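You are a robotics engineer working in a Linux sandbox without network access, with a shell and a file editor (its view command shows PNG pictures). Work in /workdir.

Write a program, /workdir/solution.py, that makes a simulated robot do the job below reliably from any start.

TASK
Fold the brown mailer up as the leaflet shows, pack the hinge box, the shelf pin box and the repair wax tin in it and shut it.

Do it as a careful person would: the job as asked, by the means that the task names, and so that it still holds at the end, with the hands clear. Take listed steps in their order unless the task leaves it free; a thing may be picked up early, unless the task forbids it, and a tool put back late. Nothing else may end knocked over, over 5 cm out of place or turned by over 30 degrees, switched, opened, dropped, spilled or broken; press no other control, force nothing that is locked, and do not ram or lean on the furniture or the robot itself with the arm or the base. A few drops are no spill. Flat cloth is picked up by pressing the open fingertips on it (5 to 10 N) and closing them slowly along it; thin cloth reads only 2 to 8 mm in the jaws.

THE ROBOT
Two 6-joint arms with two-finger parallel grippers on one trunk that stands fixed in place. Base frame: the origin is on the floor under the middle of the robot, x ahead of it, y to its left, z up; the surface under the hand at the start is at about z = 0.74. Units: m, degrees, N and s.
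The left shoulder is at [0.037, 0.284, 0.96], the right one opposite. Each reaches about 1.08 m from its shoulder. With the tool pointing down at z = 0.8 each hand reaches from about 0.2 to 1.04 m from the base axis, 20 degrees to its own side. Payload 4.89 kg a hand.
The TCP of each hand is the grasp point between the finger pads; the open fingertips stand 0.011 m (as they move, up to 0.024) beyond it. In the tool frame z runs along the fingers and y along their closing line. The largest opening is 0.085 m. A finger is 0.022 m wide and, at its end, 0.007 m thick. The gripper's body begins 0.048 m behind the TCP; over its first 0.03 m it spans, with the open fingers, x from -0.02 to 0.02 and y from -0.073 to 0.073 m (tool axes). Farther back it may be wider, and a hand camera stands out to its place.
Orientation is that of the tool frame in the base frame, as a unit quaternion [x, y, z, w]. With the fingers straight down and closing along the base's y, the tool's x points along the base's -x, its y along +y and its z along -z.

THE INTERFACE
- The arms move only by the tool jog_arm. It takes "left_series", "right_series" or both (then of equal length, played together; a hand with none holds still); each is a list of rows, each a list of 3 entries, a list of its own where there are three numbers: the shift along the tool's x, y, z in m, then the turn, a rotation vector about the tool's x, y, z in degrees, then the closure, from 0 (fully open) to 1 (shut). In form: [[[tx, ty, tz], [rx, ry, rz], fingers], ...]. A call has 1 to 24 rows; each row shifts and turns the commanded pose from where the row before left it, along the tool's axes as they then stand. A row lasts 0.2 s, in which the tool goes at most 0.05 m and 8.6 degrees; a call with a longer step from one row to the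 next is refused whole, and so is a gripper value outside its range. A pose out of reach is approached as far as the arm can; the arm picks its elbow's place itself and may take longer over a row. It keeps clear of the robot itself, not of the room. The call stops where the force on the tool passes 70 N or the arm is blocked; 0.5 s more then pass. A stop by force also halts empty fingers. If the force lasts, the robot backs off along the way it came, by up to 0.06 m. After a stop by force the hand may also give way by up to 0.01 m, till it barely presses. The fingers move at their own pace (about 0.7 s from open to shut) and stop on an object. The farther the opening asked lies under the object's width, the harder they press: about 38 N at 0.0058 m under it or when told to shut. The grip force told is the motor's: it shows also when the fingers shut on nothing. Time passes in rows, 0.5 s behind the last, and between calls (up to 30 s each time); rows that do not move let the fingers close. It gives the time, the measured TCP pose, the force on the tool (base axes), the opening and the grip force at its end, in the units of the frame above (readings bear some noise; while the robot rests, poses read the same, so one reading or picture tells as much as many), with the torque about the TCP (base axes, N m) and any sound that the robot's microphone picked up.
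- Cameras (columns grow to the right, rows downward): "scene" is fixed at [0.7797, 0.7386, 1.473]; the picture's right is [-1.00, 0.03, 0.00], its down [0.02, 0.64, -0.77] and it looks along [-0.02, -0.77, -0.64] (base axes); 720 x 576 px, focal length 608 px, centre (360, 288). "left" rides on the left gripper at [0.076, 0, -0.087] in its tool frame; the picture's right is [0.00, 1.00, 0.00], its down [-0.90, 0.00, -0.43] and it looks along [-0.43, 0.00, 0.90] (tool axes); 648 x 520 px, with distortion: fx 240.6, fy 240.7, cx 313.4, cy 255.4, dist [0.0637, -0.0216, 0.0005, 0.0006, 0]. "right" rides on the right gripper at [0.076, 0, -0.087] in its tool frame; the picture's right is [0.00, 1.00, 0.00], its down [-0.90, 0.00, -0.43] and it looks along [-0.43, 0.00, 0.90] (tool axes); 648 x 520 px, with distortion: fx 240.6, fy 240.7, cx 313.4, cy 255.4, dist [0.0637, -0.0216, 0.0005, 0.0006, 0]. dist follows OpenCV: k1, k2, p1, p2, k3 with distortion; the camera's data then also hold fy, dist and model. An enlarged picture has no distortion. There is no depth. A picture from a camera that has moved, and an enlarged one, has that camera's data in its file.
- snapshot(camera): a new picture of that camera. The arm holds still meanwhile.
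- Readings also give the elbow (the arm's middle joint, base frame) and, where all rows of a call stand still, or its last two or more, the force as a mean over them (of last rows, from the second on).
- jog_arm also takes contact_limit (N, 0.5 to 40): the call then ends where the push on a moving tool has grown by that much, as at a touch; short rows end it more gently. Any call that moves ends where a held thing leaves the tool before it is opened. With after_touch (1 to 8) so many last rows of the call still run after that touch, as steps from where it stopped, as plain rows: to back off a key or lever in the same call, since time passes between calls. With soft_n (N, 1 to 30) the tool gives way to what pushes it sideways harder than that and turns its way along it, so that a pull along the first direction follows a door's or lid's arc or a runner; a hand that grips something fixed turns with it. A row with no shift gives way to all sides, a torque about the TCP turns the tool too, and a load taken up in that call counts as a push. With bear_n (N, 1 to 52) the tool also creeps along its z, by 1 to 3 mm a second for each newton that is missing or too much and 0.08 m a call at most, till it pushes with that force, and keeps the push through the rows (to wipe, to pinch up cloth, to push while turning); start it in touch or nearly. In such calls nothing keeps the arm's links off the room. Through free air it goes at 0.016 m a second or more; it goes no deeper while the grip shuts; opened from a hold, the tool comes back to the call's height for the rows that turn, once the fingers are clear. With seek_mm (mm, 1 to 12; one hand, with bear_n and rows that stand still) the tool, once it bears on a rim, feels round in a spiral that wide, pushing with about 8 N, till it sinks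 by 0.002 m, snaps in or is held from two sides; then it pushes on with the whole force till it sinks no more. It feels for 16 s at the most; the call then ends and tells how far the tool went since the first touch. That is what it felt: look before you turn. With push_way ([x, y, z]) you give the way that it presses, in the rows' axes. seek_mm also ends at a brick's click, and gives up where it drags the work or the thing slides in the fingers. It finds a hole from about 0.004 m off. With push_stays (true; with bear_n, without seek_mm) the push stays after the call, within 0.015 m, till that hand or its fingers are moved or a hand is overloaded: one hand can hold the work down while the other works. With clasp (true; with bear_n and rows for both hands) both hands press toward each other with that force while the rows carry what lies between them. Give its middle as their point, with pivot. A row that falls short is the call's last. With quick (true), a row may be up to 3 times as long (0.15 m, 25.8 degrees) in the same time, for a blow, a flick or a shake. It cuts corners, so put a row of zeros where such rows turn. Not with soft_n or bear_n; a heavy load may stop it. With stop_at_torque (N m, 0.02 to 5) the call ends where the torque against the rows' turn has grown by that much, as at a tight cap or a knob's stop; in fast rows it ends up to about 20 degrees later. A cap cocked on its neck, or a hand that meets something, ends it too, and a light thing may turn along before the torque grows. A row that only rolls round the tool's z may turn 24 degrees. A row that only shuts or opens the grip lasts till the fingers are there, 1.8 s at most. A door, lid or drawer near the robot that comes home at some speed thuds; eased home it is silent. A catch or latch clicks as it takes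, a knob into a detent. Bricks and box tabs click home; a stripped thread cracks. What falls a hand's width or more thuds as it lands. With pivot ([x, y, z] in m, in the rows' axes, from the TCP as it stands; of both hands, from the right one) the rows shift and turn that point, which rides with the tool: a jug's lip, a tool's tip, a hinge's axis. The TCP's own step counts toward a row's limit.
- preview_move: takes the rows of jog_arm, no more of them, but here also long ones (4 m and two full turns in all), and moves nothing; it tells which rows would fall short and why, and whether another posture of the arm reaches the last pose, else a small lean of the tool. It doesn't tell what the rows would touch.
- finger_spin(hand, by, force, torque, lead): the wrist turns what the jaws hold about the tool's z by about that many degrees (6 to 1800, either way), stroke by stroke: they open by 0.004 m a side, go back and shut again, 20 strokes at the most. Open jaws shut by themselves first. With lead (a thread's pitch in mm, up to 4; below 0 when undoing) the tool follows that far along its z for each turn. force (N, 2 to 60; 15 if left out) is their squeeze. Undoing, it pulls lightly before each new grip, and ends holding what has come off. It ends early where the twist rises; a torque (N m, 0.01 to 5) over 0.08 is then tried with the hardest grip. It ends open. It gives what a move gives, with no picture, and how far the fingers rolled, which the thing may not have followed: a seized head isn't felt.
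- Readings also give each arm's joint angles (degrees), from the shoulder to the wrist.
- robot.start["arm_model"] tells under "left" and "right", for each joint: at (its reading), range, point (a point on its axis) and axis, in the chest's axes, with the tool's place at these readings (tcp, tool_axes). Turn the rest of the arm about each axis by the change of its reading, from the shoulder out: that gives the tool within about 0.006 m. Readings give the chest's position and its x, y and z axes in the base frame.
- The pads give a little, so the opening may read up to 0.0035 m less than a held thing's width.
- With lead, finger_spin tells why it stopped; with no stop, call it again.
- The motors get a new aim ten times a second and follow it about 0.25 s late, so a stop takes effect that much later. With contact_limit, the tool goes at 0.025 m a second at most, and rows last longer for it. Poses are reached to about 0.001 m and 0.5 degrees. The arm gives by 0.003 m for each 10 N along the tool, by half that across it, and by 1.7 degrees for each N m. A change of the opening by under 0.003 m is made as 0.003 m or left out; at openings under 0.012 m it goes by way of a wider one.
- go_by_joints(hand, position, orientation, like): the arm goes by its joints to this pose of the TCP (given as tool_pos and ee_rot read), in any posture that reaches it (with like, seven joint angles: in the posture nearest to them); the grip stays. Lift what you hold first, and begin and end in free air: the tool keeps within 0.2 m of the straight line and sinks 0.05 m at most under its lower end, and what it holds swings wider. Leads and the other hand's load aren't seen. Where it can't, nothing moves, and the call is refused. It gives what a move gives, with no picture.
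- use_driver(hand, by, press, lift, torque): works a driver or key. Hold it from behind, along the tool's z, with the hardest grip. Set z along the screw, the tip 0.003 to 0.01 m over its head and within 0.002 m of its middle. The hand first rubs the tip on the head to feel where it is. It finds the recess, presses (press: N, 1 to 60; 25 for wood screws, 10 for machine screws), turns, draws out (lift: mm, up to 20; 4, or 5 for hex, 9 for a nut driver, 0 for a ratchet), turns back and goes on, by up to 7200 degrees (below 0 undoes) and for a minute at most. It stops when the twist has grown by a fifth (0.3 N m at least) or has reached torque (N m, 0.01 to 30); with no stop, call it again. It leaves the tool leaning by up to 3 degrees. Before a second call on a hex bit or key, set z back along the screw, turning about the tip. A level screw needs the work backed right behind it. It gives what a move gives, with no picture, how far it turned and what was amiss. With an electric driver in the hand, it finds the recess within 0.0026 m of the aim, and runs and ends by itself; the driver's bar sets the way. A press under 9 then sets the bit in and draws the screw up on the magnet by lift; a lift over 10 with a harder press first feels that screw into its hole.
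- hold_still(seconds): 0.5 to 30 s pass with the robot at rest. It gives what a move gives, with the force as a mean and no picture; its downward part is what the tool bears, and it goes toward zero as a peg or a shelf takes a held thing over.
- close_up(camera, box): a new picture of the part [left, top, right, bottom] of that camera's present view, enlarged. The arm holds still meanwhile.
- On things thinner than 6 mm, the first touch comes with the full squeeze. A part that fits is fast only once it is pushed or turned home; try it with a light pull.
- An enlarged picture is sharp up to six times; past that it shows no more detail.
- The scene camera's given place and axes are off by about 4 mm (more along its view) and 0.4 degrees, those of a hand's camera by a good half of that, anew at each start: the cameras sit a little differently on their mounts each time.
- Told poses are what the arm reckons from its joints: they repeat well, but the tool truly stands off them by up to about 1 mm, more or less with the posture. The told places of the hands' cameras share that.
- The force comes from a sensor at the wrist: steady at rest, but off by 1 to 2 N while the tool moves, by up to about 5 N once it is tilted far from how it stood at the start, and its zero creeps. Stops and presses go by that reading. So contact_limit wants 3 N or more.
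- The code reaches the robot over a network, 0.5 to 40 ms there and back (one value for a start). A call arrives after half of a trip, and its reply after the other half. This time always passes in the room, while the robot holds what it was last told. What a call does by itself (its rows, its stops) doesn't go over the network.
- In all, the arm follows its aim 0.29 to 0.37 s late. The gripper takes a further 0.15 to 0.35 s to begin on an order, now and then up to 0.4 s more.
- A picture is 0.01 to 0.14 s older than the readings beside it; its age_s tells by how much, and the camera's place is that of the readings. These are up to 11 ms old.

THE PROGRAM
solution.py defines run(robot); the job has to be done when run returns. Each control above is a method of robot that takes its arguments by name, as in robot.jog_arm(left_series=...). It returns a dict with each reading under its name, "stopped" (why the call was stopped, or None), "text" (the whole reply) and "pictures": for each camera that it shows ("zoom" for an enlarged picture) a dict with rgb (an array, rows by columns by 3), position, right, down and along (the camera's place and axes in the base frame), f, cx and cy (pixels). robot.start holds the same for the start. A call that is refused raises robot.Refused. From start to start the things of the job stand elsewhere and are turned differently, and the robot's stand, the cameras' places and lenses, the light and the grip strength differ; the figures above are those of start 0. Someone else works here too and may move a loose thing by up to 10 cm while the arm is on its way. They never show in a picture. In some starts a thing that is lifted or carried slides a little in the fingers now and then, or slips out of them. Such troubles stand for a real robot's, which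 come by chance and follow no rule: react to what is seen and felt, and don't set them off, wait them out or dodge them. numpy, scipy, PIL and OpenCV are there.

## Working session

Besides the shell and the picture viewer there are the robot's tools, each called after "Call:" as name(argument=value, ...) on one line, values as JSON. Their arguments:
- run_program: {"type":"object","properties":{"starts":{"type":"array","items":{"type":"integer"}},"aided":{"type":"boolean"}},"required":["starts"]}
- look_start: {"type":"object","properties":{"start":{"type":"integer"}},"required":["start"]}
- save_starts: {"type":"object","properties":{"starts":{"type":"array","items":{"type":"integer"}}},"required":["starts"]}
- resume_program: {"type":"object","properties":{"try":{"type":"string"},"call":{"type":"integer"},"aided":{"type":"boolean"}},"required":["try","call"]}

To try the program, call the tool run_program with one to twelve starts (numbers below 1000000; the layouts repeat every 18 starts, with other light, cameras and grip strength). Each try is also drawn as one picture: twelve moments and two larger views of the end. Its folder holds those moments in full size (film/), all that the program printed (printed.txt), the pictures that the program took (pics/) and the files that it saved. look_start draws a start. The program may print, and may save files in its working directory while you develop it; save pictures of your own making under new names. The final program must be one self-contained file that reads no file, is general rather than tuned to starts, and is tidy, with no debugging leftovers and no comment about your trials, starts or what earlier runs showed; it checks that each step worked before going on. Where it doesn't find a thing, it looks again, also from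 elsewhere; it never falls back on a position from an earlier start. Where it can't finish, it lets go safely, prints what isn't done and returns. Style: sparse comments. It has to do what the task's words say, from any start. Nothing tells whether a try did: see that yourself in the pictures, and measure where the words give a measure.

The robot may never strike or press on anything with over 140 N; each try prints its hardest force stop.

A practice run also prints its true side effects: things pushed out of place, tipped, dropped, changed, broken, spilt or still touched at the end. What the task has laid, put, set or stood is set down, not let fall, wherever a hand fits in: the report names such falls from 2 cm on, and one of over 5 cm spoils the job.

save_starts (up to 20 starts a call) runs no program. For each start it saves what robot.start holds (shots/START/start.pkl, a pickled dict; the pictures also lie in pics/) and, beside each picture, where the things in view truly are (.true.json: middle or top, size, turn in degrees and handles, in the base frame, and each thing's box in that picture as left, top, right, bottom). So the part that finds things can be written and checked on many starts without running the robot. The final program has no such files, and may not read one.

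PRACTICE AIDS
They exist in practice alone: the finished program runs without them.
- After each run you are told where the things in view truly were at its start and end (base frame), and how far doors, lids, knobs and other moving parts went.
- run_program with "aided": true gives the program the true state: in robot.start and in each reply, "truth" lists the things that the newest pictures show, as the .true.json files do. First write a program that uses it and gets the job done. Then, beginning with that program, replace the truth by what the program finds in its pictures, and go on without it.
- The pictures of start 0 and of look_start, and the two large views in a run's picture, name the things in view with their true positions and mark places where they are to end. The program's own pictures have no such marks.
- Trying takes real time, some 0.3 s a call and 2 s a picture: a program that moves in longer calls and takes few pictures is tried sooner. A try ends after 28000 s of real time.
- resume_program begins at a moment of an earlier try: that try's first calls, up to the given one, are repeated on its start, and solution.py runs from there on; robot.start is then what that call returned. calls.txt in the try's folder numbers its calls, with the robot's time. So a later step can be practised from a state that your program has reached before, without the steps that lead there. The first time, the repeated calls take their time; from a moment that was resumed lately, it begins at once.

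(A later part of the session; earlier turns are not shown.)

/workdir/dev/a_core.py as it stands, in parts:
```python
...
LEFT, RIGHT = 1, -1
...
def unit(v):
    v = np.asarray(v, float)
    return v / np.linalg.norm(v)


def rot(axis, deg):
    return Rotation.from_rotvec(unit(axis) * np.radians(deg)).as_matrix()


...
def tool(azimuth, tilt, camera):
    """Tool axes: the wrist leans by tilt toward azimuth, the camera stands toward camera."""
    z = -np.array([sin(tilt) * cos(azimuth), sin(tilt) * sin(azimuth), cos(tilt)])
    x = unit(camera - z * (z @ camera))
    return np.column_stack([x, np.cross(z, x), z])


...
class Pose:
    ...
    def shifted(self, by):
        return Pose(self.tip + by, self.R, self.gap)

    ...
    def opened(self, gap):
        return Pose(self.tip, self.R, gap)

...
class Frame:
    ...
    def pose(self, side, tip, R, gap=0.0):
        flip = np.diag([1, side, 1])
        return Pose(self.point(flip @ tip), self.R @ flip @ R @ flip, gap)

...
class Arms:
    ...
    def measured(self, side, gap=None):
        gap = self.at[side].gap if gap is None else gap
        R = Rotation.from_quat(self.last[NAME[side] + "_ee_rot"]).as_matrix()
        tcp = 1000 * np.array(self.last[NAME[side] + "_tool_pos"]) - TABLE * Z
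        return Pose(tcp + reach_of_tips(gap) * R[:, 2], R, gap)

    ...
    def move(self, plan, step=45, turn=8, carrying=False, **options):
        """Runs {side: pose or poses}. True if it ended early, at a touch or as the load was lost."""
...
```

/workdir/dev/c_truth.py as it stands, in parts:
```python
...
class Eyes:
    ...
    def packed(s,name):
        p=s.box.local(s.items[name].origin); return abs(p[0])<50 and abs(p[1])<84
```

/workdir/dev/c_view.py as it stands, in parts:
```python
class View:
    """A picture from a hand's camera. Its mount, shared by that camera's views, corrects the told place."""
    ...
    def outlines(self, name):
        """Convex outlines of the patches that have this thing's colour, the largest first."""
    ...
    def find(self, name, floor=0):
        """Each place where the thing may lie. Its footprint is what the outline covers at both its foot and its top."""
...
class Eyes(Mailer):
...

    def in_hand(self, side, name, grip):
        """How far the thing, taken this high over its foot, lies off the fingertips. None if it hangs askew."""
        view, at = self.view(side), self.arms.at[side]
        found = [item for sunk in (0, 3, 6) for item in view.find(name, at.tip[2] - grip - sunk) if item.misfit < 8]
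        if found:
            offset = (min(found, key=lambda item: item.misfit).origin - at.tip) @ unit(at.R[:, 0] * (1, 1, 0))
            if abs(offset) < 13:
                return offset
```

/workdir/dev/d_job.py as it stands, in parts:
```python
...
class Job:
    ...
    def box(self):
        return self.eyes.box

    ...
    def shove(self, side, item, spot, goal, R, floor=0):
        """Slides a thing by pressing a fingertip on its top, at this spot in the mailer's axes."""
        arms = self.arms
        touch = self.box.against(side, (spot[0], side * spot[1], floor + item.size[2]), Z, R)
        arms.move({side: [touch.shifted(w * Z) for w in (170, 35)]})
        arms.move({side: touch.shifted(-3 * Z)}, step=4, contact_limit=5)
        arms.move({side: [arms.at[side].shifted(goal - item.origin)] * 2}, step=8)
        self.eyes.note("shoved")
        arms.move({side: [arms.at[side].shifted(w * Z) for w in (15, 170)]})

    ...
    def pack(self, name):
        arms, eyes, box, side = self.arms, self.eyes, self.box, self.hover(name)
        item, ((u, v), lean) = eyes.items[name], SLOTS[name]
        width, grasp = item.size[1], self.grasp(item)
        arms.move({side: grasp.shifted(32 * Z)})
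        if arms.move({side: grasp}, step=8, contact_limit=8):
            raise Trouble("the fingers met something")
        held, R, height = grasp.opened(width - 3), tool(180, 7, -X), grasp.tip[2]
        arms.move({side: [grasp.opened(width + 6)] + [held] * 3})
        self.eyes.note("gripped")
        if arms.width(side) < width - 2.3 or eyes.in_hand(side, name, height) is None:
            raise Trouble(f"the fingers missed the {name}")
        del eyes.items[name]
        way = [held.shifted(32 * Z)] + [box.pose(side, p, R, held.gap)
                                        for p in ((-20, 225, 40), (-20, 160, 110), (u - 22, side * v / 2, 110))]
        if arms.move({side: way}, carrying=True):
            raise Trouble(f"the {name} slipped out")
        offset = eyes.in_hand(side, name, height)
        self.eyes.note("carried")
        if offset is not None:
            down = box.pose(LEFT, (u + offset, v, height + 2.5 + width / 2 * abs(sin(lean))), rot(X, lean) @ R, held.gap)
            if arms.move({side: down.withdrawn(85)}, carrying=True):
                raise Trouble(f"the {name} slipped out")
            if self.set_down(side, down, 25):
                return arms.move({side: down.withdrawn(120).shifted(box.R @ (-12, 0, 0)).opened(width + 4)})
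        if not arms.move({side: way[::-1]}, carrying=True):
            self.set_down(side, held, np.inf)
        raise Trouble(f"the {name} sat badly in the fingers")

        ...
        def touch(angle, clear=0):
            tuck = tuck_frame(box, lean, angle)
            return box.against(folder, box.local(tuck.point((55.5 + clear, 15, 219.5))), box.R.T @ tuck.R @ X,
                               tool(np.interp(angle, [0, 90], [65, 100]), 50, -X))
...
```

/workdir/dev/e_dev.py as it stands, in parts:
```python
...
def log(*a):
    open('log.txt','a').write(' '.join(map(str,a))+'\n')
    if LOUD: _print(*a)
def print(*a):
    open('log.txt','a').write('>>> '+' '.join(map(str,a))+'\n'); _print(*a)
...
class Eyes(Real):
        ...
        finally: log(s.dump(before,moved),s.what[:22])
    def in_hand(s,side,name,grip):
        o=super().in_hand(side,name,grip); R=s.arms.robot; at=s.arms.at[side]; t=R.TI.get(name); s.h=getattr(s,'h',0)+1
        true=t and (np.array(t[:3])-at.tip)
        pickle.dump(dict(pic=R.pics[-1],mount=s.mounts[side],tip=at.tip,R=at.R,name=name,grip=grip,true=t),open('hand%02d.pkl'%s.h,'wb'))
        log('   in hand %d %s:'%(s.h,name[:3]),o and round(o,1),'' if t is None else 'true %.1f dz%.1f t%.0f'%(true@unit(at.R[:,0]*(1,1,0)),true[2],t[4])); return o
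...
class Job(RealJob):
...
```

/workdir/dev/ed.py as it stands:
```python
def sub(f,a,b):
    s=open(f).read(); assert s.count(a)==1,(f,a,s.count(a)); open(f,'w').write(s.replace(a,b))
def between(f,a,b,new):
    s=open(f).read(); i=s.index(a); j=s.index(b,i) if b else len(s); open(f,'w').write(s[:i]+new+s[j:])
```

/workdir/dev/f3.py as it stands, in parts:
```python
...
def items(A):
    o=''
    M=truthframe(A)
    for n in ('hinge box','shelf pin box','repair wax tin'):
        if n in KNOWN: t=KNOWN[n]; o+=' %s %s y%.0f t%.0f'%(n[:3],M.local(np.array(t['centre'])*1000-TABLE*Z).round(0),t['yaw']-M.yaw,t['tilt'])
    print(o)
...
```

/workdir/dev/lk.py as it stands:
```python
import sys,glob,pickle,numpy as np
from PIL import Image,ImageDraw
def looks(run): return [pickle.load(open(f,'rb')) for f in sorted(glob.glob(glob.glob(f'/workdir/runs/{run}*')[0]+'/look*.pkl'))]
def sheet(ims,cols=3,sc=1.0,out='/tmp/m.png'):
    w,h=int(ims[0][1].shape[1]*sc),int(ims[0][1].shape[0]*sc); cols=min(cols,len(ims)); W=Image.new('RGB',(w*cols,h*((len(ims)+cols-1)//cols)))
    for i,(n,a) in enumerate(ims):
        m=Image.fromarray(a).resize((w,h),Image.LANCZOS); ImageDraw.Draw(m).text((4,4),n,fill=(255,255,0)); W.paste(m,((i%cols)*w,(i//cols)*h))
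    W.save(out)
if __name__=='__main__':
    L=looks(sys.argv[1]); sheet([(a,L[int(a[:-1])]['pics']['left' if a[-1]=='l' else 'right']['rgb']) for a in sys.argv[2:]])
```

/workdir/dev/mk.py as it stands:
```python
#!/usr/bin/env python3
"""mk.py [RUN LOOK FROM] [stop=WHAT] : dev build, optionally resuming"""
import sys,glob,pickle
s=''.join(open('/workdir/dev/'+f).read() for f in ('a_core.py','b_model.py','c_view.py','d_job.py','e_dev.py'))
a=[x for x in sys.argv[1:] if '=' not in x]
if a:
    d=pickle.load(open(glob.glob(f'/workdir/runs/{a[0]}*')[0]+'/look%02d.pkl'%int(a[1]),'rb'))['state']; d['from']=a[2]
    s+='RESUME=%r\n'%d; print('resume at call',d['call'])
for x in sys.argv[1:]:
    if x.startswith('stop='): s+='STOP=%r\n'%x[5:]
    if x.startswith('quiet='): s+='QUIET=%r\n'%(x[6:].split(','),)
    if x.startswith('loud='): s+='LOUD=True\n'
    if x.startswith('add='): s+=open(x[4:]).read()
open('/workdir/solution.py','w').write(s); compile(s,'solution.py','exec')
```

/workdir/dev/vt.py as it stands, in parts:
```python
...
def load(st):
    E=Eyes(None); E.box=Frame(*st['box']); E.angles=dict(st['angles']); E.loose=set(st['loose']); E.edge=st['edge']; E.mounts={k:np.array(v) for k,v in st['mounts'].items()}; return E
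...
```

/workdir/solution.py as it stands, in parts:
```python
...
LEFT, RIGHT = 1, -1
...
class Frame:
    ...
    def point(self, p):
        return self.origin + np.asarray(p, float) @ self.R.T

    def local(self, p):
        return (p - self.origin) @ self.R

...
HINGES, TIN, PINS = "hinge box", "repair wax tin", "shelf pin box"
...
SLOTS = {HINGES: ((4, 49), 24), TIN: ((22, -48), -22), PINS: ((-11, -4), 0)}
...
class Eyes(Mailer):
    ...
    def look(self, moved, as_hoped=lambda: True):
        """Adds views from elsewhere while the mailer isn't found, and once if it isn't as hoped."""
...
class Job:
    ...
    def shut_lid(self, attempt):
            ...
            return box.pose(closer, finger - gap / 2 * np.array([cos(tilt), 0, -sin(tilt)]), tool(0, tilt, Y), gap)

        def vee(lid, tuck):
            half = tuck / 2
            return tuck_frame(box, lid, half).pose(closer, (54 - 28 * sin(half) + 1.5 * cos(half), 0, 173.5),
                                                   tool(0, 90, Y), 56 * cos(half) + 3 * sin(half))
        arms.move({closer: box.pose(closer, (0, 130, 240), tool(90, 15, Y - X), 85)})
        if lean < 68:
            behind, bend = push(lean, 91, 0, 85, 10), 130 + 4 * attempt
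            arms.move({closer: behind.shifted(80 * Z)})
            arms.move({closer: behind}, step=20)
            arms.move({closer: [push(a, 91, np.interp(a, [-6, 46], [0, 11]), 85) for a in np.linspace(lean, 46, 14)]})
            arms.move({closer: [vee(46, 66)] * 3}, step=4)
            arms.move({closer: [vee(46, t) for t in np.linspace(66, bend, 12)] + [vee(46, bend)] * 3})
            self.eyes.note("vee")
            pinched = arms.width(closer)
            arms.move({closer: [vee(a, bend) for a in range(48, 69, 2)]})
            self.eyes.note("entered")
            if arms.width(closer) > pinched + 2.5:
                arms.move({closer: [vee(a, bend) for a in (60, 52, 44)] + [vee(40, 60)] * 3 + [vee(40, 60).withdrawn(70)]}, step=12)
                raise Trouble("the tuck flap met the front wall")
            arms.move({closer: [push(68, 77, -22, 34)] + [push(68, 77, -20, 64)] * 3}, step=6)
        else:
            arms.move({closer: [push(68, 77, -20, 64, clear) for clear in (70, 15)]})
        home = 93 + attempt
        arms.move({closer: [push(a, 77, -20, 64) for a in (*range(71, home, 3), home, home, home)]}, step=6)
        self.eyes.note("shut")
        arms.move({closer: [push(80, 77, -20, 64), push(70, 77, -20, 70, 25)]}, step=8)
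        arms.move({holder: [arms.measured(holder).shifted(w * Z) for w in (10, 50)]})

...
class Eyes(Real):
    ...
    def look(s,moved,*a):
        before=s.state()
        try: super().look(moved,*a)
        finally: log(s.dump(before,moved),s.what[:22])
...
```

Call:
resume_program(try="035_start8", call=148, aided=true)

```text
start 8: the program ran to its end; ended at 459 s after 59 calls; force stops 0; side effects: none; picture: runs/036_start8/film.png
truly, at the start (base frame, m): brown mailer middle [0.759, 0.026, 0.741], turned -120.0 degrees; hinge box middle [0.763, -0.322, 0.749], turned 155.0 degrees; brown mailer inside top [0.762, 0.024, 0.743], turned -120.0 degrees; shelf pin box middle [0.887, -0.273, 0.748], turned -83.0 degrees; repair wax tin middle [0.814, 0.386, 0.748], turned -93.0 degrees; brown mailer right inner wall middle [0.659, -0.147, 0.741], turned to 0.0 degrees (shut 90.0, open 0.0); brown mailer right wall top middle [0.677, -0.116, 0.741], turned to -0.0 degrees (shut 90.0, open 0.0); brown mailer right outer wall middle [0.695, -0.084, 0.741], turned to -0.0 degrees (shut 90.0, open 0.0); brown mailer right back ear middle [0.777, -0.116, 0.741], turned to 0.0 degrees (shut 90.0, open 0.0); brown mailer front wall middle [0.683, 0.069, 0.741], turned to 0.0 degrees (shut 90.0, open 0.0); brown mailer right lid wing middle [0.856, -0.153, 0.741], turned to 0.0 degrees (shut 90.0, open 0.0); brown mailer left front ear middle [0.741, 0.168, 0.741], turned to -0.0 degrees (shut 90.0, open 0.0); brown mailer right front ear middle [0.627, -0.03, 0.741], turned to -0.0 degrees (shut 90.0, open 0.0)
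truly, at the end (base frame, m): brown mailer middle [0.713, 0.036, 0.741], turned -90.0 degrees; hinge box middle [0.718, 0.088, 0.752], turned 179.0 degrees; brown mailer inside top [0.717, 0.036, 0.743], turned -90.0 degrees; shelf pin box middle [0.699, 0.032, 0.751], turned 180.0 degrees; repair wax tin middle [0.731, -0.013, 0.751], turned -93.0 degrees; brown mailer left lid wing middle [0.776, 0.143, 0.86], turned to 0.8 degrees (shut 90.0, open 0.0); brown mailer right lid wing middle [0.777, -0.071, 0.86], turned to 1.2 degrees (shut 90.0, open 0.0); brown mailer left wall top middle [0.712, 0.126, 0.809], turned to 88.1 degrees (shut 90.0, open 0.0); brown mailer right wall top middle [0.713, -0.054, 0.809], turned to 85.3 degrees (shut 90.0, open 0.0); brown mailer left outer wall middle [0.712, 0.129, 0.775], turned to 89.6 degrees (shut 90.0, open 0.0); brown mailer right outer wall middle [0.713, -0.058, 0.775], turned to 89.6 degrees (shut 90.0, open 0.0); brown mailer right front ear middle [0.683, -0.055, 0.773], turned to 89.5 degrees (shut 90.0, open 0.0); brown mailer left inner wall middle [0.712, 0.122, 0.776], turned to 91.3 degrees (shut 90.0, open 0.0); brown mailer right inner wall middle [0.713, -0.051, 0.776], turned to 94.8 degrees (shut 90.0, open 0.0); brown mailer tuck flap middle [0.792, 0.036, 0.941], turned to 0.9 degrees (shut 90.0, open 0.0); brown mailer left back ear middle [0.743, 0.126, 0.774], turned to 89.5 degrees (shut 90.0, open 0.0)
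truly, parts that move: brown mailer right inner wall turns from 90 (shut) to 0 (open) degrees: 0 at the start, 0 to 109.4 on the way, 94.8 at the end; brown mailer right wall top turns from 90 (shut) to 0 (open) degrees: -0 at the start, -0.1 to 99 on the way, 85.3 at the end; brown mailer right outer wall turns from 90 (shut) to 0 (open) degrees: -0 at the start, -0 to 90.4 on the way, 89.6 at the end; brown mailer right back ear turns from 90 (shut) to 0 (open) degrees: 0 at the start, -71 to 152.5 on the way, 89.5 at the end; brown mailer front wall turns from 90 (shut) to 0 (open) degrees: 0 at the start, -1.6 to 160 on the way, 90.6 at the end; brown mailer right lid wing turns from 90 (shut) to 0 (open) degrees: 0 at the start, 0 to 1.2 on the way, 1.2 at the end; brown mailer left front ear turns from 90 (shut) to 0 (open) degrees: -0 at the start, -74.6 to 161.5 on the way, 89.5 at the end; brown mailer right front ear turns from 90 (shut) to 0 (open) degrees: -0 at the start, -74.6 to 155.2 on the way, 89.5 at the end
   gripped: Lbe=90 Lfe=90 Li=91 Lo=90 Lt=88 Rbe=90 Ro=90 Rt=85 rw41.6/10N
   in hand 1 hin: -0.9 true -0.6 dz4.0 t0
   in hand 2 hin: 2.4 true 1.5 dz3.0 t0
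   carried: B=90 F=91 lid=-10 hin[-19  24 113] y-180 t0 rw41.6/10N
   lowered: Ri=95 hin[ 6 47 20] y-180 t24 rF[-3 -1  3] rw41.6/10N
   inside: hin(7,52,-0|1)
[0] c167 t393 6v M(713,35,-0.2) lid=-11 pack the three things
   gripped: Rfe=90 hin[ 6 50 12] y-180 t0 lw48.9/16N rF[-3  0  2]
   in hand 3 rep: -1.1 true 2.0 dz3.0 t0
   in hand 4 rep: -1.5 true 1.7 dz2.0 t0
   carried: rep[ -1 -25 112] y-93 t0 lw48.9/16N rF[-3  0  2]
   lowered: rep[ 20 -48  20] y-93 t22 lw48.9/17N rF[-3  0  2]
   inside: hin(7,51,-0|1) rep(20,-49,0|3)
[1] c186 t422 6v M(713,35,-0.3) pack the three things
   gripped: she[ 172 -310   11] y-83 t0 rw37.7/8N
   in hand 5 she: -1.1 true 1.0 dz5.0 t0
   in hand 6 she: 1.3 true 4.9 dz7.0 t1
   carried: she[-38  -2 117] y-180 t1 rw37.7/8N
   lowered: she[-14  -4  13] y-180 t1 rw37.7/8N
   inside: hin(7,52,-0|2) rep(20,-49,41|3) she(-13,-3,-0|5)
[2] c205 t455 6v M(713,35,-0.2) pack the three things
Not done: stopped for the test.
```

```bash
cd /workdir/dev; cat > hv.py <<'E'
from vt import *
ims=[]
for run in sys.argv[1:]:
  run,_,sel=run.partition(':')
  for k,f in enumerate(sorted(glob.glob(glob.glob(f'/workdir/runs/{run}*')[0]+'/hand*.pkl'))):
    if sel and str(k+1) not in sel.split(','): continue
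    d=pickle.load(open(f,'rb')); v=View(d['pic'][1],d['mount']); im=v.picture['rgb'].copy()
    for o in v.outlines(d['name'])[:2]: cv2.polylines(im,[o.astype(np.int32)],True,(0,255,255))
    ims.append((run+' %d'%(k+1),im)); ax=unit(d['R'][:,0]*(1,1,0))
    print(run,k+1,d['name'][:3],' | '.join('%d: '%s+' '.join('%.1f/%.1f'%((i.origin-d['tip'])@ax,i.misfit) for i in v.find(d['name'],d['tip'][2]-d['grip']-s) if i.misfit<15) for s in (-6,-3,0,3,6)), d['true'] and np.array(d['true'][:3])-d['tip'])
sheet(ims)
E
python3 hv.py 036
```

```text
036 1 hin -6: 5.0/7.2 | -3: 2.0/4.9 | 0: -0.9/4.5 | 3: -3.9/6.5 | 6: -6.8/9.4 [0.8 0.2 4. ]
036 2 hin -6: 8.3/8.2 | -3: 5.4/5.3 | 0: 2.4/3.9 | 3: -0.5/5.2 | 6: -3.5/8.0 [-1.5  0.1  3. ]
036 3 rep -6: 7.4/8.7 | -3: 4.6/6.1 | 0: 1.7/3.5 | 3: -1.1/1.0 | 6: -4.0/1.7 [-2.   0.9  3. ]
036 4 rep -6: 7.0/8.7 | -3: 4.2/6.1 | 0: 1.3/3.6 | 3: -1.5/1.4 | 6: -4.3/1.9 [-1.7 -0.4  2. ]
036 5 she -6: 4.7/4.5 | -3: 1.8/2.5 | 0: -1.1/2.7 | 3: -4.0/4.9 | 6: -7.0/7.5 [-0.3 -1.   5. ]
036 6 she -6: 6.9/1.9 | -3: 4.1/1.5 | 0: 1.3/3.9 | 3: -1.6/6.6 | 6: -4.4/9.3 [-4.9  0.5  7. ]
```

View /tmp/m.png

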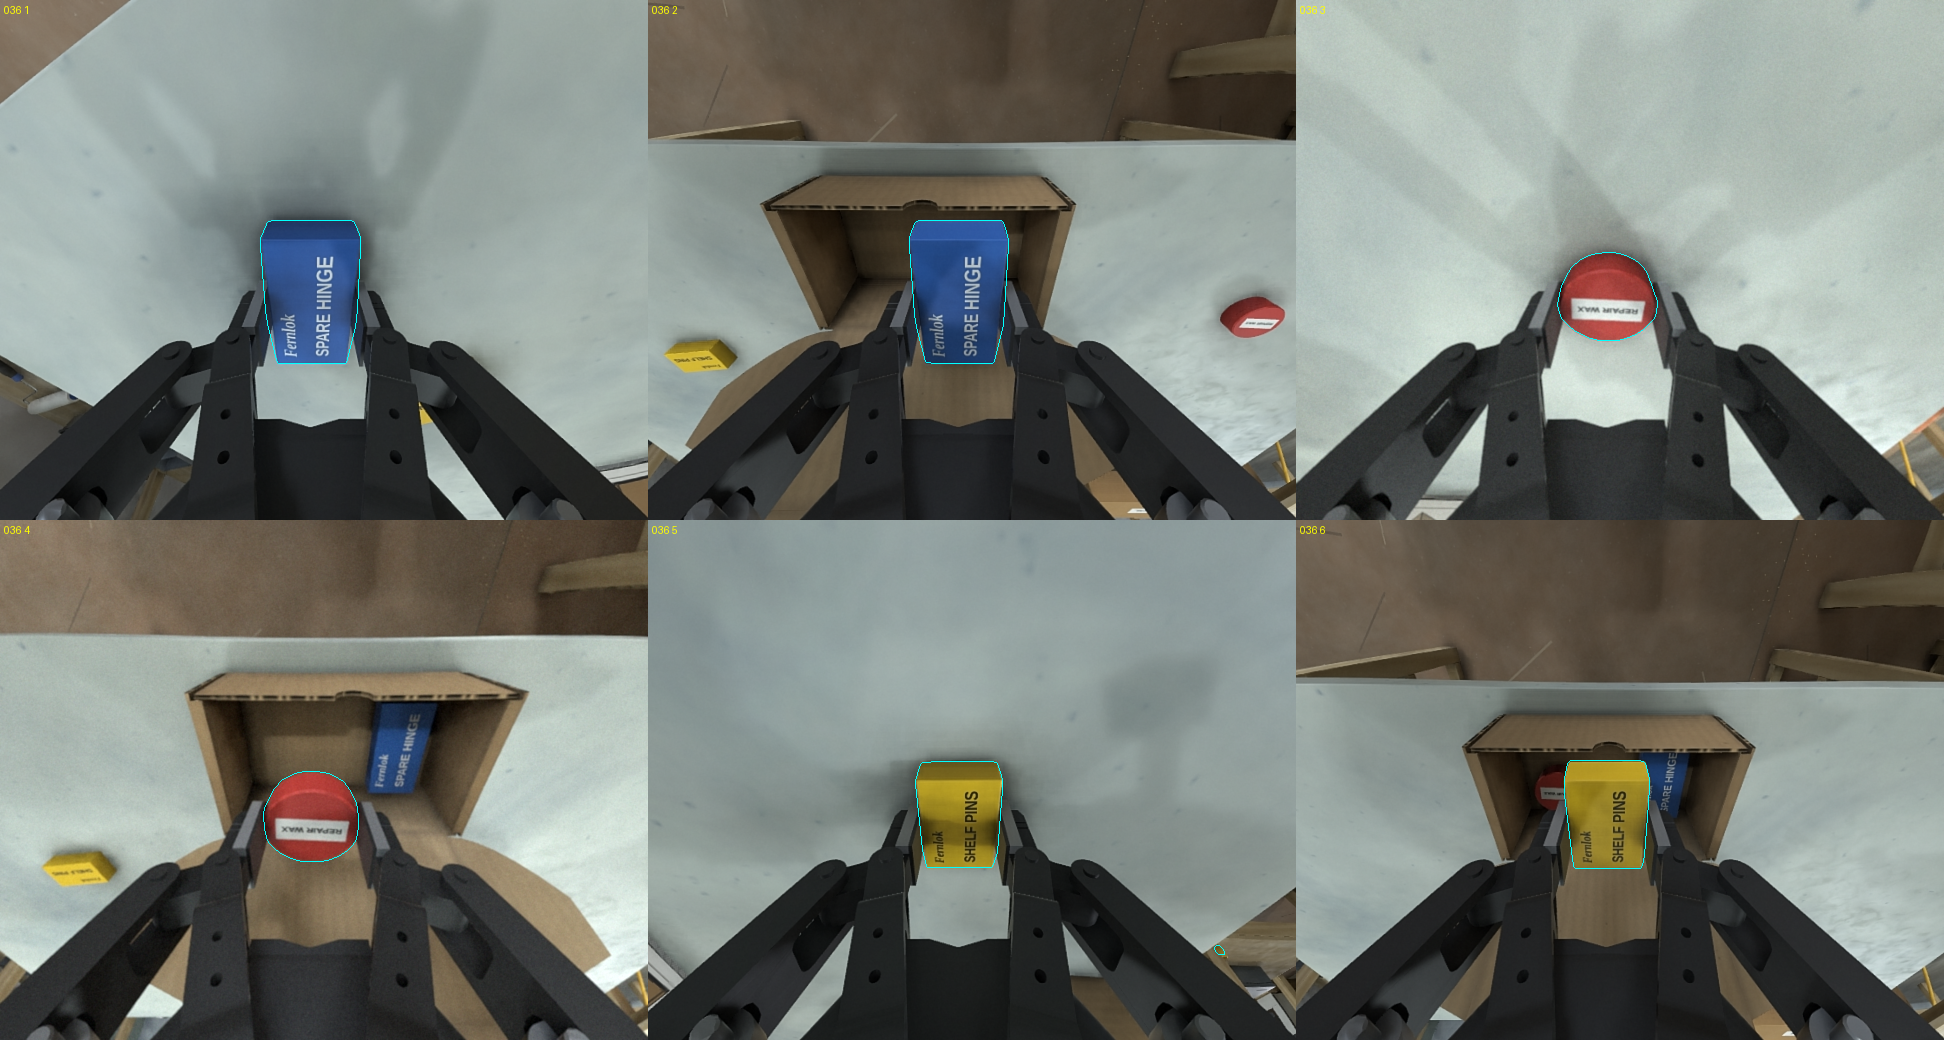

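```bash
cd /workdir/dev; python3 - <<'E'
from ed import *
between('c_view.py','    def in_hand(',None,'''    def in_hand(self, side, name, grip):
        """How far the thing, taken this high over its foot, lies off the fingertips. None if it hangs askew."""
        view, at = self.view(side), self.arms.measured(side)
        found = [(item.misfit + sunk / 2, (item.origin - at.tip) @ unit(at.R[:, 0] * (1, 1, 0)))
                 for sunk in (0, 3, 6, 9) for item in view.find(name, at.tip[2] - grip - sunk)]
        misfit, offset = min(found, default=(np.inf, 0))
        return offset if misfit < 12 and abs(offset) < 13 else None
''')
sub('d_job.py','''        if arms.move({side: way}, carrying=True):
            raise''','''        if arms.move({side: way + way[-1:] * 2}, carrying=True):
            raise''')
sub('e_dev.py','at=s.arms.at[side]; t=R.TI','at=s.arms.measured(side); t=R.TI')
E
cat > h1.py <<'E'
_mv=Arms.move; DROPS={0:((-10,-128,14),20),3:((-22,55,80),35)}; CNT=[0]
def mv(s,plan,*a,**k):
    if k.get('carrying') and len(list(plan.values())[0] if isinstance(list(plan.values())[0],list) else [])==6:
        n=CNT[0]; CNT[0]+=1
        if n in DROPS:
            (side,way),=plan.items(); p,yaw=DROPS[n]; B=JOB[0].box
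            P=B.pose(LEFT,p,rot(Z,yaw)@tool(180,7,-X),way[0].gap) if p[2]>50 else B.pose(LEFT,p,rot(X,28)@tool(180,7,-X),way[0].gap).shifted(8*Z)
            _mv(s,{side:(way[:4] if p[2]>50 else way[:2])+[P,P,P]+[P.opened(P.gap+8)]*4}); log('   TEST DROP'); return True
    return _mv(s,plan,*a,**k)
Arms.move=mv
JOB=[]
_i=Job.__init__
def ini(s,r): _i(s,r); JOB.append(s)
Job.__init__=ini
E
./mk.py 035_start8 12 pack loud=1 stop=tuck add=h1.py quiet=gripped,carried
```

```text
resume at call 148
```

Call:
resume_program(try="035_start8", call=148, aided=true)

```text
start 8: the program ran to its end; ended at 494 s after 77 calls; force stops 0; side effects: sp pins was dropped, not set down; shelf pin box was let fall 6 cm into its place; picture: runs/037_start8/film.png
truly, at the start (base frame, m): brown mailer middle [0.759, 0.026, 0.741], turned -120.0 degrees; hinge box middle [0.763, -0.322, 0.749], turned 155.0 degrees; brown mailer inside top [0.762, 0.024, 0.743], turned -120.0 degrees; shelf pin box middle [0.887, -0.273, 0.748], turned -83.0 degrees; repair wax tin middle [0.814, 0.386, 0.748], turned -93.0 degrees; brown mailer right inner wall middle [0.659, -0.147, 0.741], turned to 0.0 degrees (shut 90.0, open 0.0); brown mailer right wall top middle [0.677, -0.116, 0.741], turned to -0.0 degrees (shut 90.0, open 0.0); brown mailer right outer wall middle [0.695, -0.084, 0.741], turned to -0.0 degrees (shut 90.0, open 0.0); brown mailer right back ear middle [0.777, -0.116, 0.741], turned to 0.0 degrees (shut 90.0, open 0.0); brown mailer front wall middle [0.683, 0.069, 0.741], turned to 0.0 degrees (shut 90.0, open 0.0); brown mailer right lid wing middle [0.856, -0.153, 0.741], turned to 0.0 degrees (shut 90.0, open 0.0); brown mailer left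 front ear middle [0.741, 0.168, 0.741], turned to -0.0 degrees (shut 90.0, open 0.0); brown mailer right front ear middle [0.627, -0.03, 0.741], turned to -0.0 degrees (shut 90.0, open 0.0)
truly, at the end (base frame, m): brown mailer middle [0.712, 0.037, 0.741], turned -90.0 degrees; hinge box middle [0.717, 0.088, 0.752], turned -180.0 degrees; brown mailer inside top [0.716, 0.037, 0.743], turned -90.0 degrees; shelf pin box middle [0.715, 0.055, 0.765], turned -142.0 degrees; repair wax tin middle [0.73, -0.011, 0.751], turned -94.0 degrees; brown mailer right lid wing middle [0.776, -0.07, 0.86], turned to 1.2 degrees (shut 90.0, open 0.0); brown mailer left lid wing middle [0.776, 0.144, 0.86], turned to 0.8 degrees (shut 90.0, open 0.0); brown mailer right wall top middle [0.712, -0.053, 0.809], turned to 85.3 degrees (shut 90.0, open 0.0); brown mailer left wall top middle [0.712, 0.127, 0.809], turned to 88.1 degrees (shut 90.0, open 0.0); brown mailer right outer wall middle [0.712, -0.057, 0.775], turned to 89.6 degrees (shut 90.0, open 0.0); brown mailer left outer wall middle [0.712, 0.13, 0.775], turned to 89.6 degrees (shut 90.0, open 0.0); brown mailer right front ear middle [0.682, -0.053, 0.773], turned to 89.5 degrees (shut 90.0, open 0.0); brown mailer right inner wall middle [0.712, -0.05, 0.776], turned to 94.8 degrees (shut 90.0, open 0.0); brown mailer left inner wall middle [0.712, 0.123, 0.776], turned to 91.3 degrees (shut 90.0, open 0.0); brown mailer tuck flap middle [0.791, 0.037, 0.941], turned to 0.9 degrees (shut 90.0, open 0.0); brown mailer right back ear middle [0.743, -0.053, 0.774], turned to 89.5 degrees (shut 90.0, open 0.0)
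truly, parts that move: brown mailer right inner wall turns from 90 (shut) to 0 (open) degrees: 0 at the start, 0 to 94.8 on the way, 94.8 at the end; brown mailer right wall top turns from 90 (shut) to 0 (open) degrees: -0 at the start, -0 to 85.3 on the way, 85.3 at the end; brown mailer right outer wall turns from 90 (shut) to 0 (open) degrees: -0 at the start, -0 to 89.6 on the way, 89.6 at the end; brown mailer right back ear turns from 90 (shut) to 0 (open) degrees: 0 at the start, 0 to 89.5 on the way, 89.5 at the end; brown mailer front wall turns from 90 (shut) to 0 (open) degrees: 0 at the start, 0 to 90.6 on the way, 90.5 at the end; brown mailer right lid wing turns from 90 (shut) to 0 (open) degrees: 0 at the start, 0 to 1.2 on the way, 1.2 at the end; brown mailer left front ear turns from 90 (shut) to 0 (open) degrees: -0 at the start, -0 to -0 on the way, -0 at the end; brown mailer right front ear turns from 90 (shut) to 0 (open) degrees: -0 at the start, -0 to 89.5 on the way, 89.5 at the end
   in hand 1 hin: -0.6 true 0.2 dz5.0 t0
   TEST DROP
Trying to pack the three things: the hinge box slipped out.
   inside: 
[0] c164 t389 5v M(713,37,-0.4) lid=-11 pack the three things
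   shoved: Lbe=90 Li=91 Rfe=90 hin[ -10 -246    9] y-180 t0 rF[-3  2  7]
   in hand 2 hin: 0.9 true -0.1 dz3.5 t0
   in hand 3 hin: 0.6 true 0.6 dz3.5 t0
   lowered: hin[ 5 48 20] y-180 t24 rF[-2 -2  4] rw41.6/10N
   inside: hin(6,52,0|2)
[1] c187 t428 6v M(713,37,-0.4) pack the three things
   in hand 4 rep: -1.9 true 2.1 dz3.6 t0
   in hand 5 rep: -1.6 true 2.7 dz3.0 t0
   lowered: rep[ 19 -47  20] y-94 t22 lw48.9/18N rF[-3  0  2]
   inside: hin(6,51,0|2) rep(18,-48,63|2)
[2] c206 t457 6v M(713,37,-0.4) pack the three things
   in hand 6 she: -3.3 true -1.4 dz4.5 t0
   TEST DROP
Trying to pack the three things: the shelf pin box slipped out.
   inside: hin(5,52,0|0) rep(18,-48,66|2) she(2,17,36|10)
[3] c223 t489 5v M(713,37,-0.4) pack the three things
Not done: stopped for the test.
```

```bash
cd /workdir/dev; python3 - <<'E'
from ed import *
between('c_view.py','    def in_hand(',None,'''    def in_hand(self, side, name, grip):
        """How far the thing, taken this high over its foot, lies off the fingertips. None if it hangs askew."""
        view, at = self.view(side), self.arms.measured(side)
        for item in sorted(view.find(name, at.tip[2] - grip), key=lambda item: item.misfit)[:1]:
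            offset = (item.origin - at.tip) @ unit(at.R[:, 0] * (1, 1, 0))
            if item.misfit < 13 and abs(offset) < 13:
                return offset
''')
E
cat > h2.py <<'E'
SLOTS0=dict(SLOTS); _pk=Job.pack; N=[0]
def pk(s,name):
    N[0]+=1
    if name==HINGES: SLOTS[name]=((-7,58),26)
    if name==PINS: SLOTS[name]=((-21,-4),0)
    try: _pk(s,name)
    finally: SLOTS.update(SLOTS0)
Job.pack=pk
_ih=Eyes.in_hand
def ih(s,*a):
    o=_ih(s,*a); return None if s.h==4 else o
Eyes.in_hand=ih
E
./mk.py 035_start8 12 pack loud=1 add=h2.py quiet=gripped,carried; sed -i 's/10), 130 + 4 \* attempt/10), 130 + 4 * attempt - 25 * (attempt == 0)/; s/home = 93 + attempt/home = 93 + attempt - 14 * (attempt == 1)/' ../solution.py; grep -n "attempt == " ../solution.py
```

```text
resume at call 148
1074:            behind, bend = push(lean, 91, 0, 85, 10), 130 + 4 * attempt - 25 * (attempt == 0)
1090:        home = 93 + attempt - 14 * (attempt == 1)
```

Call:
resume_program(try="035_start8", call=148, aided=true)

```text
start 8: the program ran to its end; ended at 724 s after 225 calls; force stops 0; side effects: none; picture: runs/038_start8/film.png
truly, at the start (base frame, m): brown mailer middle [0.759, 0.026, 0.741], turned -120.0 degrees; hinge box middle [0.763, -0.322, 0.749], turned 155.0 degrees; brown mailer inside top [0.762, 0.024, 0.743], turned -120.0 degrees; shelf pin box middle [0.887, -0.273, 0.748], turned -83.0 degrees; repair wax tin middle [0.814, 0.386, 0.748], turned -93.0 degrees; brown mailer right inner wall middle [0.659, -0.147, 0.741], turned to 0.0 degrees (shut 90.0, open 0.0); brown mailer right wall top middle [0.677, -0.116, 0.741], turned to -0.0 degrees (shut 90.0, open 0.0); brown mailer right outer wall middle [0.695, -0.084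, 0.741], turned to -0.0 degrees (shut 90.0, open 0.0); brown mailer right back ear middle [0.777, -0.116, 0.741], turned to 0.0 degrees (shut 90.0, open 0.0); brown mailer front wall middle [0.683, 0.069, 0.741], turned to 0.0 degrees (shut 90.0, open 0.0); brown mailer right lid wing middle [0.856, -0.153, 0.741], turned to 0.0 degrees (shut 90.0, open 0.0); brown mailer left front ear middle [0.741, 0.168, 0.741], turned to -0.0 degrees (shut 90.0, open 0.0); brown mailer right front ear middle [0.627, -0.03, 0.741], turned to -0.0 degrees (shut 90.0, open 0.0)
truly, at the end (base frame, m): brown mailer middle [0.712, 0.041, 0.741], turned -90.0 degrees; hinge box middle [0.691, -0.203, 0.749], turned -177.0 degrees; brown mailer inside top [0.716, 0.041, 0.743], turned -90.0 degrees; shelf pin box middle [0.887, -0.273, 0.748], turned -83.0 degrees; repair wax tin middle [0.814, 0.386, 0.748], turned -93.0 degrees; brown mailer right lid wing middle [0.775, -0.066, 0.86], turned to 1.2 degrees (shut 90.0, open 0.0); brown mailer left lid wing middle [0.776, 0.147, 0.86], turned to 0.8 degrees (shut 90.0, open 0.0); brown mailer right wall top middle [0.711, -0.049, 0.809], turned to 85.3 degrees (shut 90.0, open 0.0); brown mailer left wall top middle [0.712, 0.131, 0.809], turned to 88.1 degrees (shut 90.0, open 0.0); brown mailer right outer wall middle [0.711, -0.053, 0.775], turned to 89.6 degrees (shut 90.0, open 0.0); brown mailer left outer wall middle [0.712, 0.134, 0.775], turned to 89.6 degrees (shut 90.0, open 0.0); brown mailer right front ear middle [0.681, -0.049, 0.773], turned to 89.5 degrees (shut 90.0, open 0.0); brown mailer right inner wall middle [0.711, -0.046, 0.776], turned to 94.8 degrees (shut 90.0, open 0.0); brown mailer left inner wall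 middle [0.712, 0.127, 0.776], turned to 91.3 degrees (shut 90.0, open 0.0); brown mailer tuck flap middle [0.791, 0.04, 0.941], turned to 0.9 degrees (shut 90.0, open 0.0); brown mailer right back ear middle [0.742, -0.05, 0.774], turned to 89.5 degrees (shut 90.0, open 0.0)
truly, parts that move: brown mailer right inner wall turns from 90 (shut) to 0 (open) degrees: 0 at the start, 0 to 94.8 on the way, 94.8 at the end; brown mailer right wall top turns from 90 (shut) to 0 (open) degrees: -0 at the start, -0 to 85.3 on the way, 85.3 at the end; brown mailer right outer wall turns from 90 (shut) to 0 (open) degrees: -0 at the start, -0 to 89.6 on the way, 89.6 at the end; brown mailer right back ear turns from 90 (shut) to 0 (open) degrees: 0 at the start, 0 to 89.5 on the way, 89.5 at the end; brown mailer front wall turns from 90 (shut) to 0 (open) degrees: 0 at the start, 0 to 90.6 on the way, 90.5 at the end; brown mailer right lid wing turns from 90 (shut) to 0 (open) degrees: 0 at the start, 0 to 1.2 on the way, 1.2 at the end; brown mailer left front ear turns from 90 (shut) to 0 (open) degrees: -0 at the start, -0 to -0 on the way, -0 at the end; brown mailer right front ear turns from 90 (shut) to 0 (open) degrees: -0 at the start, -0 to 89.5 on the way, 89.5 at the end
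 4 hin: -1.0 true -0.5 dz4.0 t0
Trying to pack the three things: the fingers missed the hinge box.
   inside: 
[2] c207 t454 5v M(712,37,-0.3) pack the three things
   in hand 5 hin: -1.0 true -1.6 dz4.5 t0
   in hand 6 hin: -1.1 true -0.5 dz4.2 t0
   lowered: hin[-15  25  80] y-175 t28 rw41.6/10N
   lowered: hin[ -22 -244   18] y-179 t6 rw41.6/10N
Trying to pack the three things: the hinge box sat badly in the fingers.
   inside: 
[3] c229 t489 6v M(712,38,-0.4) pack the three things
   in hand 7 hin: -1.6 true -1.1 dz4.3 t0
   in hand 8 hin: 2.9 true -1.2 dz0.8 t0
   lowered: hin[-12  31  76] y-173 t31 rw41.6/10N
   lowered: hin[ -22 -244   10] y-179 t0 rw41.6/10N
Trying to pack the three things: the hinge box sat badly in the fingers.
   inside: 
[4] c251 t525 6v M(712,38,-0.5) pack the three things
   in hand 9 hin: -1.4 true -1.2 dz5.0 t0
   in hand 10 hin: -0.9 true -0.8 dz4.9 t0
   lowered: hin[-15  26  84] y-177 t27 rw41.6/10N
   lowered: hin[ -22 -244   15] y-180 t4 rw41.6/10N
Trying to pack the three things: the hinge box sat badly in the fingers.
   inside: 
[5] c273 t560 6v M(712,39,-0.5) pack the three things
   in hand 11 hin: -0.8 true -0.5 dz5.6 t0
   in hand 12 hin: -0.3 true 0.5 dz5.2 t0
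   lowered: hin[-16  25  84] y-178 t26 rw41.6/10N
   lowered: hin[ -22 -244   13] y-180 t3 rw41.6/10N
Trying to pack the three things: the hinge box sat badly in the fingers.
   inside: 
[6] c295 t596 6v M(712,39,-0.6) pack the three things
   in hand 13 hin: -1.4 true -0.7 dz4.0 t1
Trying to pack the three things: the hinge box slipped out.
   inside: 
[7] c311 t619 5v M(712,39,-0.7) pack the three things
   shoved: hin[ -22 -194    9] y-176 t0 rF[-3  0  2]
   shoved: rF[-3  0  2]
   shoved: hin[ -22 -244    9] y-177 t0 rF[-4  2  6]
   in hand 14 hin: -0.8 true -0.6 dz5.5 t0
   in hand 15 hin: -0.4 true 0.3 dz5.2 t0
   lowered: hin[-15  26  85] y-178 t26 rF[-3  0  1] rw41.6/11N
   lowered: hin[ -22 -244   11] y-177 t2 rF[-2  0  4] rw41.6/10N
Trying to pack the three things: the hinge box sat badly in the fingers.
   inside: 
[8] c349 t685 8v M(712,40,-0.7) pack the three things
   in hand 16 hin: -0.3 true -2.1 dz3.2 t0
   in hand 17 hin: -0.8 true -1.1 dz4.1 t0
   lowered: hin[-14  26  85] y-179 t26 rF[-3  0  1] rw41.6/10N
   lowered: hin[ -21 -244   11] y-177 t1 rw41.6/10N
Trying to pack the three things: the hinge box sat badly in the fingers.
   inside: 
[9] c371 t720 6v M(712,40,-0.7) pack the three things
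Not done: could not pack the three things.
```

```bash
cd /workdir/dev; python3 - <<'E'
from ed import *
sub('d_job.py','''        arms.move({side: touch.shifted(-3 * Z)}, step=4, contact_limit=5)
        arms.move({side: [arms.at[side].shifted(goal - item.origin)] * 2}, step=8)
''','''        arms.move({side: touch}, step=4, contact_limit=5)
        pressed = arms.at[side].shifted(-3 * Z)
        arms.move({side: [pressed] * 2 + [pressed.shifted(goal - item.origin)] * 2}, step=8)
''')
E
cat > h2.py <<'E'
_td=Job.tidy; DONE=set()
def td(s):
    if s.skip: return
    for name,g in ((HINGES,(-12,66,0)),(TIN,(-30,-62,0)),(PINS,(-25,-4,0))):
        if name in s.eyes.packed and name not in DONE:
            DONE.add(name); it=s.eyes.packed[name]; at=s.box.local(it.origin); log('   TEST shove',name)
            s.shove(RIGHT if at[1]>0 else LEFT,it,at,s.box.point(g),tool(110,np.clip(abs(at[1])/2,8,26),-X),3); s.eyes.look({})
    _td(s)
Job.tidy=td
E
./mk.py 035_start8 12 pack add=h2.py quiet=gripped,carried; sed -i 's/10), 130 + 4 \* attempt/10), 130 + 4 * attempt - 25 * (attempt == 0)/; s/home = 93 + attempt/home = 93 + attempt - 14 * (attempt == 1)/' ../solution.py; grep -c "attempt == " ../solution.py
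cat > lg.sh <<'E'
#!/bin/bash
for r in "$@"; do for d in /workdir/runs/$r*; do echo "== $(basename $d)"; cut -c1-170 $d/log.txt; done; done
E
chmod +x lg.sh
```

```text
resume at call 148
2
```

Call:
resume_program(try="035_start8", call=148, aided=true)

```text
start 8: the program ran to its end; ended at 738 s after 197 calls; force stops 0; side effects: none; picture: runs/039_start8/film.png
truly, at the start (base frame, m): brown mailer middle [0.759, 0.026, 0.741], turned -120.0 degrees; hinge box middle [0.763, -0.322, 0.749], turned 155.0 degrees; brown mailer inside top [0.762, 0.024, 0.743], turned -120.0 degrees; shelf pin box middle [0.887, -0.273, 0.748], turned -83.0 degrees; repair wax tin middle [0.814, 0.386, 0.748], turned -93.0 degrees; brown mailer right inner wall middle [0.659, -0.147, 0.741], turned to 0.0 degrees (shut 90.0, open 0.0); brown mailer right wall top middle [0.677, -0.116, 0.741], turned to -0.0 degrees (shut 90.0, open 0.0); brown mailer right outer wall middle [0.695, -0.084, 0.741], turned to -0.0 degrees (shut 90.0, open 0.0); brown mailer right back ear middle [0.777, -0.116, 0.741], turned to 0.0 degrees (shut 90.0, open 0.0); brown mailer front wall middle [0.683, 0.069, 0.741], turned to 0.0 degrees (shut 90.0, open 0.0); brown mailer right lid wing middle [0.856, -0.153, 0.741], turned to 0.0 degrees (shut 90.0, open 0.0); brown mailer left front ear middle [0.741, 0.168, 0.741], turned to -0.0 degrees (shut 90.0, open 0.0); brown mailer right front ear middle [0.627, -0.03, 0.741], turned to -0.0 degrees (shut 90.0, open 0.0)
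truly, at the end (base frame, m): brown mailer middle [0.711, 0.044, 0.741], turned -91.0 degrees; hinge box middle [0.713, 0.096, 0.752], turned 179.0 degrees; shelf pin box middle [0.689, 0.04, 0.751], turned 178.0 degrees; brown mailer left wall top middle [0.713, 0.135, 0.809], turned to 88.1 degrees (shut 90.0, open 0.0); brown mailer right wall top middle [0.708, -0.046, 0.809], turned to 85.3 degrees (shut 90.0, open 0.0); brown mailer left lid wing middle [0.708, 0.126, 0.798], turned to 91.2 degrees (shut 90.0, open 0.0); brown mailer right lid wing middle [0.704, -0.037, 0.798], turned to 90.9 degrees (shut 90.0, open 0.0); brown mailer left outer wall middle [0.713, 0.138, 0.775], turned to 89.6 degrees (shut 90.0, open 0.0); brown mailer right outer wall middle [0.708, -0.049, 0.775], turned to 89.6 degrees (shut 90.0, open 0.0); brown mailer lid middle [0.712, 0.044, 0.822], turned to 74.2 degrees (shut 90.0, open 0.0); brown mailer tuck flap middle [0.661, 0.046, 0.805], turned to 102.0 degrees (shut 90.0, open 0.0); brown mailer front wall middle [0.656, 0.046, 0.775], turned to 89.4 degrees (shut 90.0, open 0.0); brown mailer back wall middle [0.764, 0.043, 0.775], turned to 91.1 degrees (shut 90.0, open 0.0)
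truly, parts that move: brown mailer right inner wall turns from 90 (shut) to 0 (open) degrees: 0 at the start, 0 to 94.8 on the way, 94.1 at the end; brown mailer right wall top turns from 90 (shut) to 0 (open) degrees: -0 at the start, -0 to 85.3 on the way, 85.3 at the end; brown mailer right outer wall turns from 90 (shut) to 0 (open) degrees: -0 at the start, -0 to 90.4 on the way, 89.6 at the end; brown mailer right back ear turns from 90 (shut) to 0 (open) degrees: 0 at the start, 0 to 90 on the way, 89.5 at the end; brown mailer front wall turns from 90 (shut) to 0 (open) degrees: 0 at the start, 0 to 91.1 on the way, 89.4 at the end; brown mailer right lid wing turns from 90 (shut) to 0 (open) degrees: 0 at the start, 0 to 157.5 on the way, 90.9 at the end; brown mailer left front ear turns from 90 (shut) to 0 (open) degrees: -0 at the start, -0 to 89.5 on the way, 89.5 at the end; brown mailer right front ear turns from 90 (shut) to 0 (open) degrees: -0 at the start, -0 to 89.6 on the way, 89.5 at the end
Trying to pack the three things: the shelf pin box slipped out.
Trying to shut the lid: the tuck flap met the front wall.
The mailer is folded, packed and shut.
```

```bash
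cd /workdir/dev; ./lg.sh 039
```

```text
== 039_start8
   in hand 1 hin: -0.6 true 0.2 dz5.0 t0
   in hand 2 hin: 0.1 true 0.4 dz5.1 t0
   lowered: hin[ 3 47 20] y-179 t24 rF[-3  0  3] rw41.6/10N
   inside: hin(5,52,-0|2)
[0] c167 t393 6v M(712,35,-0.1) lid=-11 pack the three things
   TEST shove hinge box
   shoved: d[-12  12   0] Lbe=90 Rfe=90 hin[ 3 51 12] y-180 t0 rF[-2 -3  7]
   inside: hin(4,51,-0|3)
[1] c178 t410 3v M(700,47,-0.1) pack the three things
   in hand 3 rep: -1.5 true 0.9 dz4.8 t0
   in hand 4 rep: -1.6 true 0.9 dz4.8 t0
   lowered: rep[ 18 -47  20] y-93 t22 lw48.9/18N rF[-3  0  1]
   inside: hin(4,52,0|2) rep(17,-49,68|2)
[2] c197 t439 6v M(701,47,-0.1) pack the three things
   TEST shove repair wax tin
   shoved: rep[-27 -61  11] y-90 t0 lF[4 2 5] rF[-3  0  1]
   inside: hin(4,52,0|2) rep(-26,-60,0|3)
[3] c208 t458 3v M(699,46,-0.2) pack the three things
   shoved: rep[ 20 -49  11] y-90 t0 lF[-1  1  4] rF[-3  0  2]
   inside: hin(4,52,0|2) rep(21,-49,52|3)
[4] c219 t477 3v M(700,46,-0.3) pack the three things
   in hand 5 she: -1.3 true 0.8 dz4.8 t0
>>> Trying to pack the three things: the shelf pin box slipped out.
   inside: hin(4,51,-0|1) rep(21,-50,-5|2)
[5] c235 t504 5v M(699,47,-0.2) pack the three things
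   in hand 6 she: 0.0 true -1.1 dz2.8 t0
   in hand 7 she: 0.3 true -0.6 dz1.8 t0
   lowered: she[-10  -4  12] y180 t0 rw37.7/8N
   inside: hin(4,53,0|2) rep(21,-49,0|3) she(-10,-3,-0|5)
[6] c254 t535 6v M(700,46,-0.3) pack the three things
   TEST shove shelf pin box
   shoved: she[-22  -5  11] y-180 t0 lF[4 1 5] rF[-3  0  2]
   inside: hin(4,53,0|2) rep(21,-49,63|2) she(-20,-4,-0|3)
[7] c265 t552 3v M(698,46,-0.3) 
   shoved: d[4 0 0] hin[ 3 52 12] y180 t0 she[-22  -5  11] y-180 t0 rep[ 20 -49  11] y-90 t0 lF[-4  1  8] rF[-3  0  2]
   inside: hin(4,53,-0|2) rep(20,-49,65|1) she(-20,-5,-1|3)
[8] c276 t569 3v M(702,46,-0.2) 
   shoved: d[ 4 -1 -1] hin[ 3 53 12] y180 t0 she[-20  -4  11] y180 t0 rep[ 20 -49  11] y-90 t0 lF[-3  0  8] rF[-3  0  2]
   inside: hin(4,53,-1|3) rep(20,-49,67|2) she(-18,-4,-0|4)
[9] c287 t587 3v M(706,45,-1.0) 
   tuck: T=119 hin[ 3 52 13] y180 t0 lF[3 0 5] rF[-6  0  3] rw3.2/23N
[10] c296 t610 M(707,45,-0.9) T=61 fold the tuck flap
   wings half: Lw=40 Rw=41 T=60 hin[ 4 52 12] y179 t0 she[-20  -4  11] y180 t0 rF[-4 -1  2]
   wings: Lw=158 Rw=158 lw16.4/2N rF[-6  0  4]
[11] c309 t648 M(709,44,-1.5) Lw=91 Rw=92 fold the wings in
   vee: Lw=91 lid=43 Rw=91 T=104 lw36.0/1N
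   entered: lid=55 lw41.2/15N rF[-5  0 20]
>>> Trying to shut the lid: the tuck flap met the front wall.
[12] c328 t697 4v M(709,44,-1.3) lid=31 shut the lid
   vee: lid=48 T=126 lF[-4  0  5] lw23.9/3N rF[-6  0 19]
   entered: lid=69 lF[-4 -1  4] lw24.4/4N rF[-6  0 20]
   shut: lid=78 T=100 lw64.8/1N rF[-5  0 19]
[13] c345 t738 M(710,44,-1.7) lid=90/74 T=100 shut the lid
>>> The mailer is folded, packed and shut.
```

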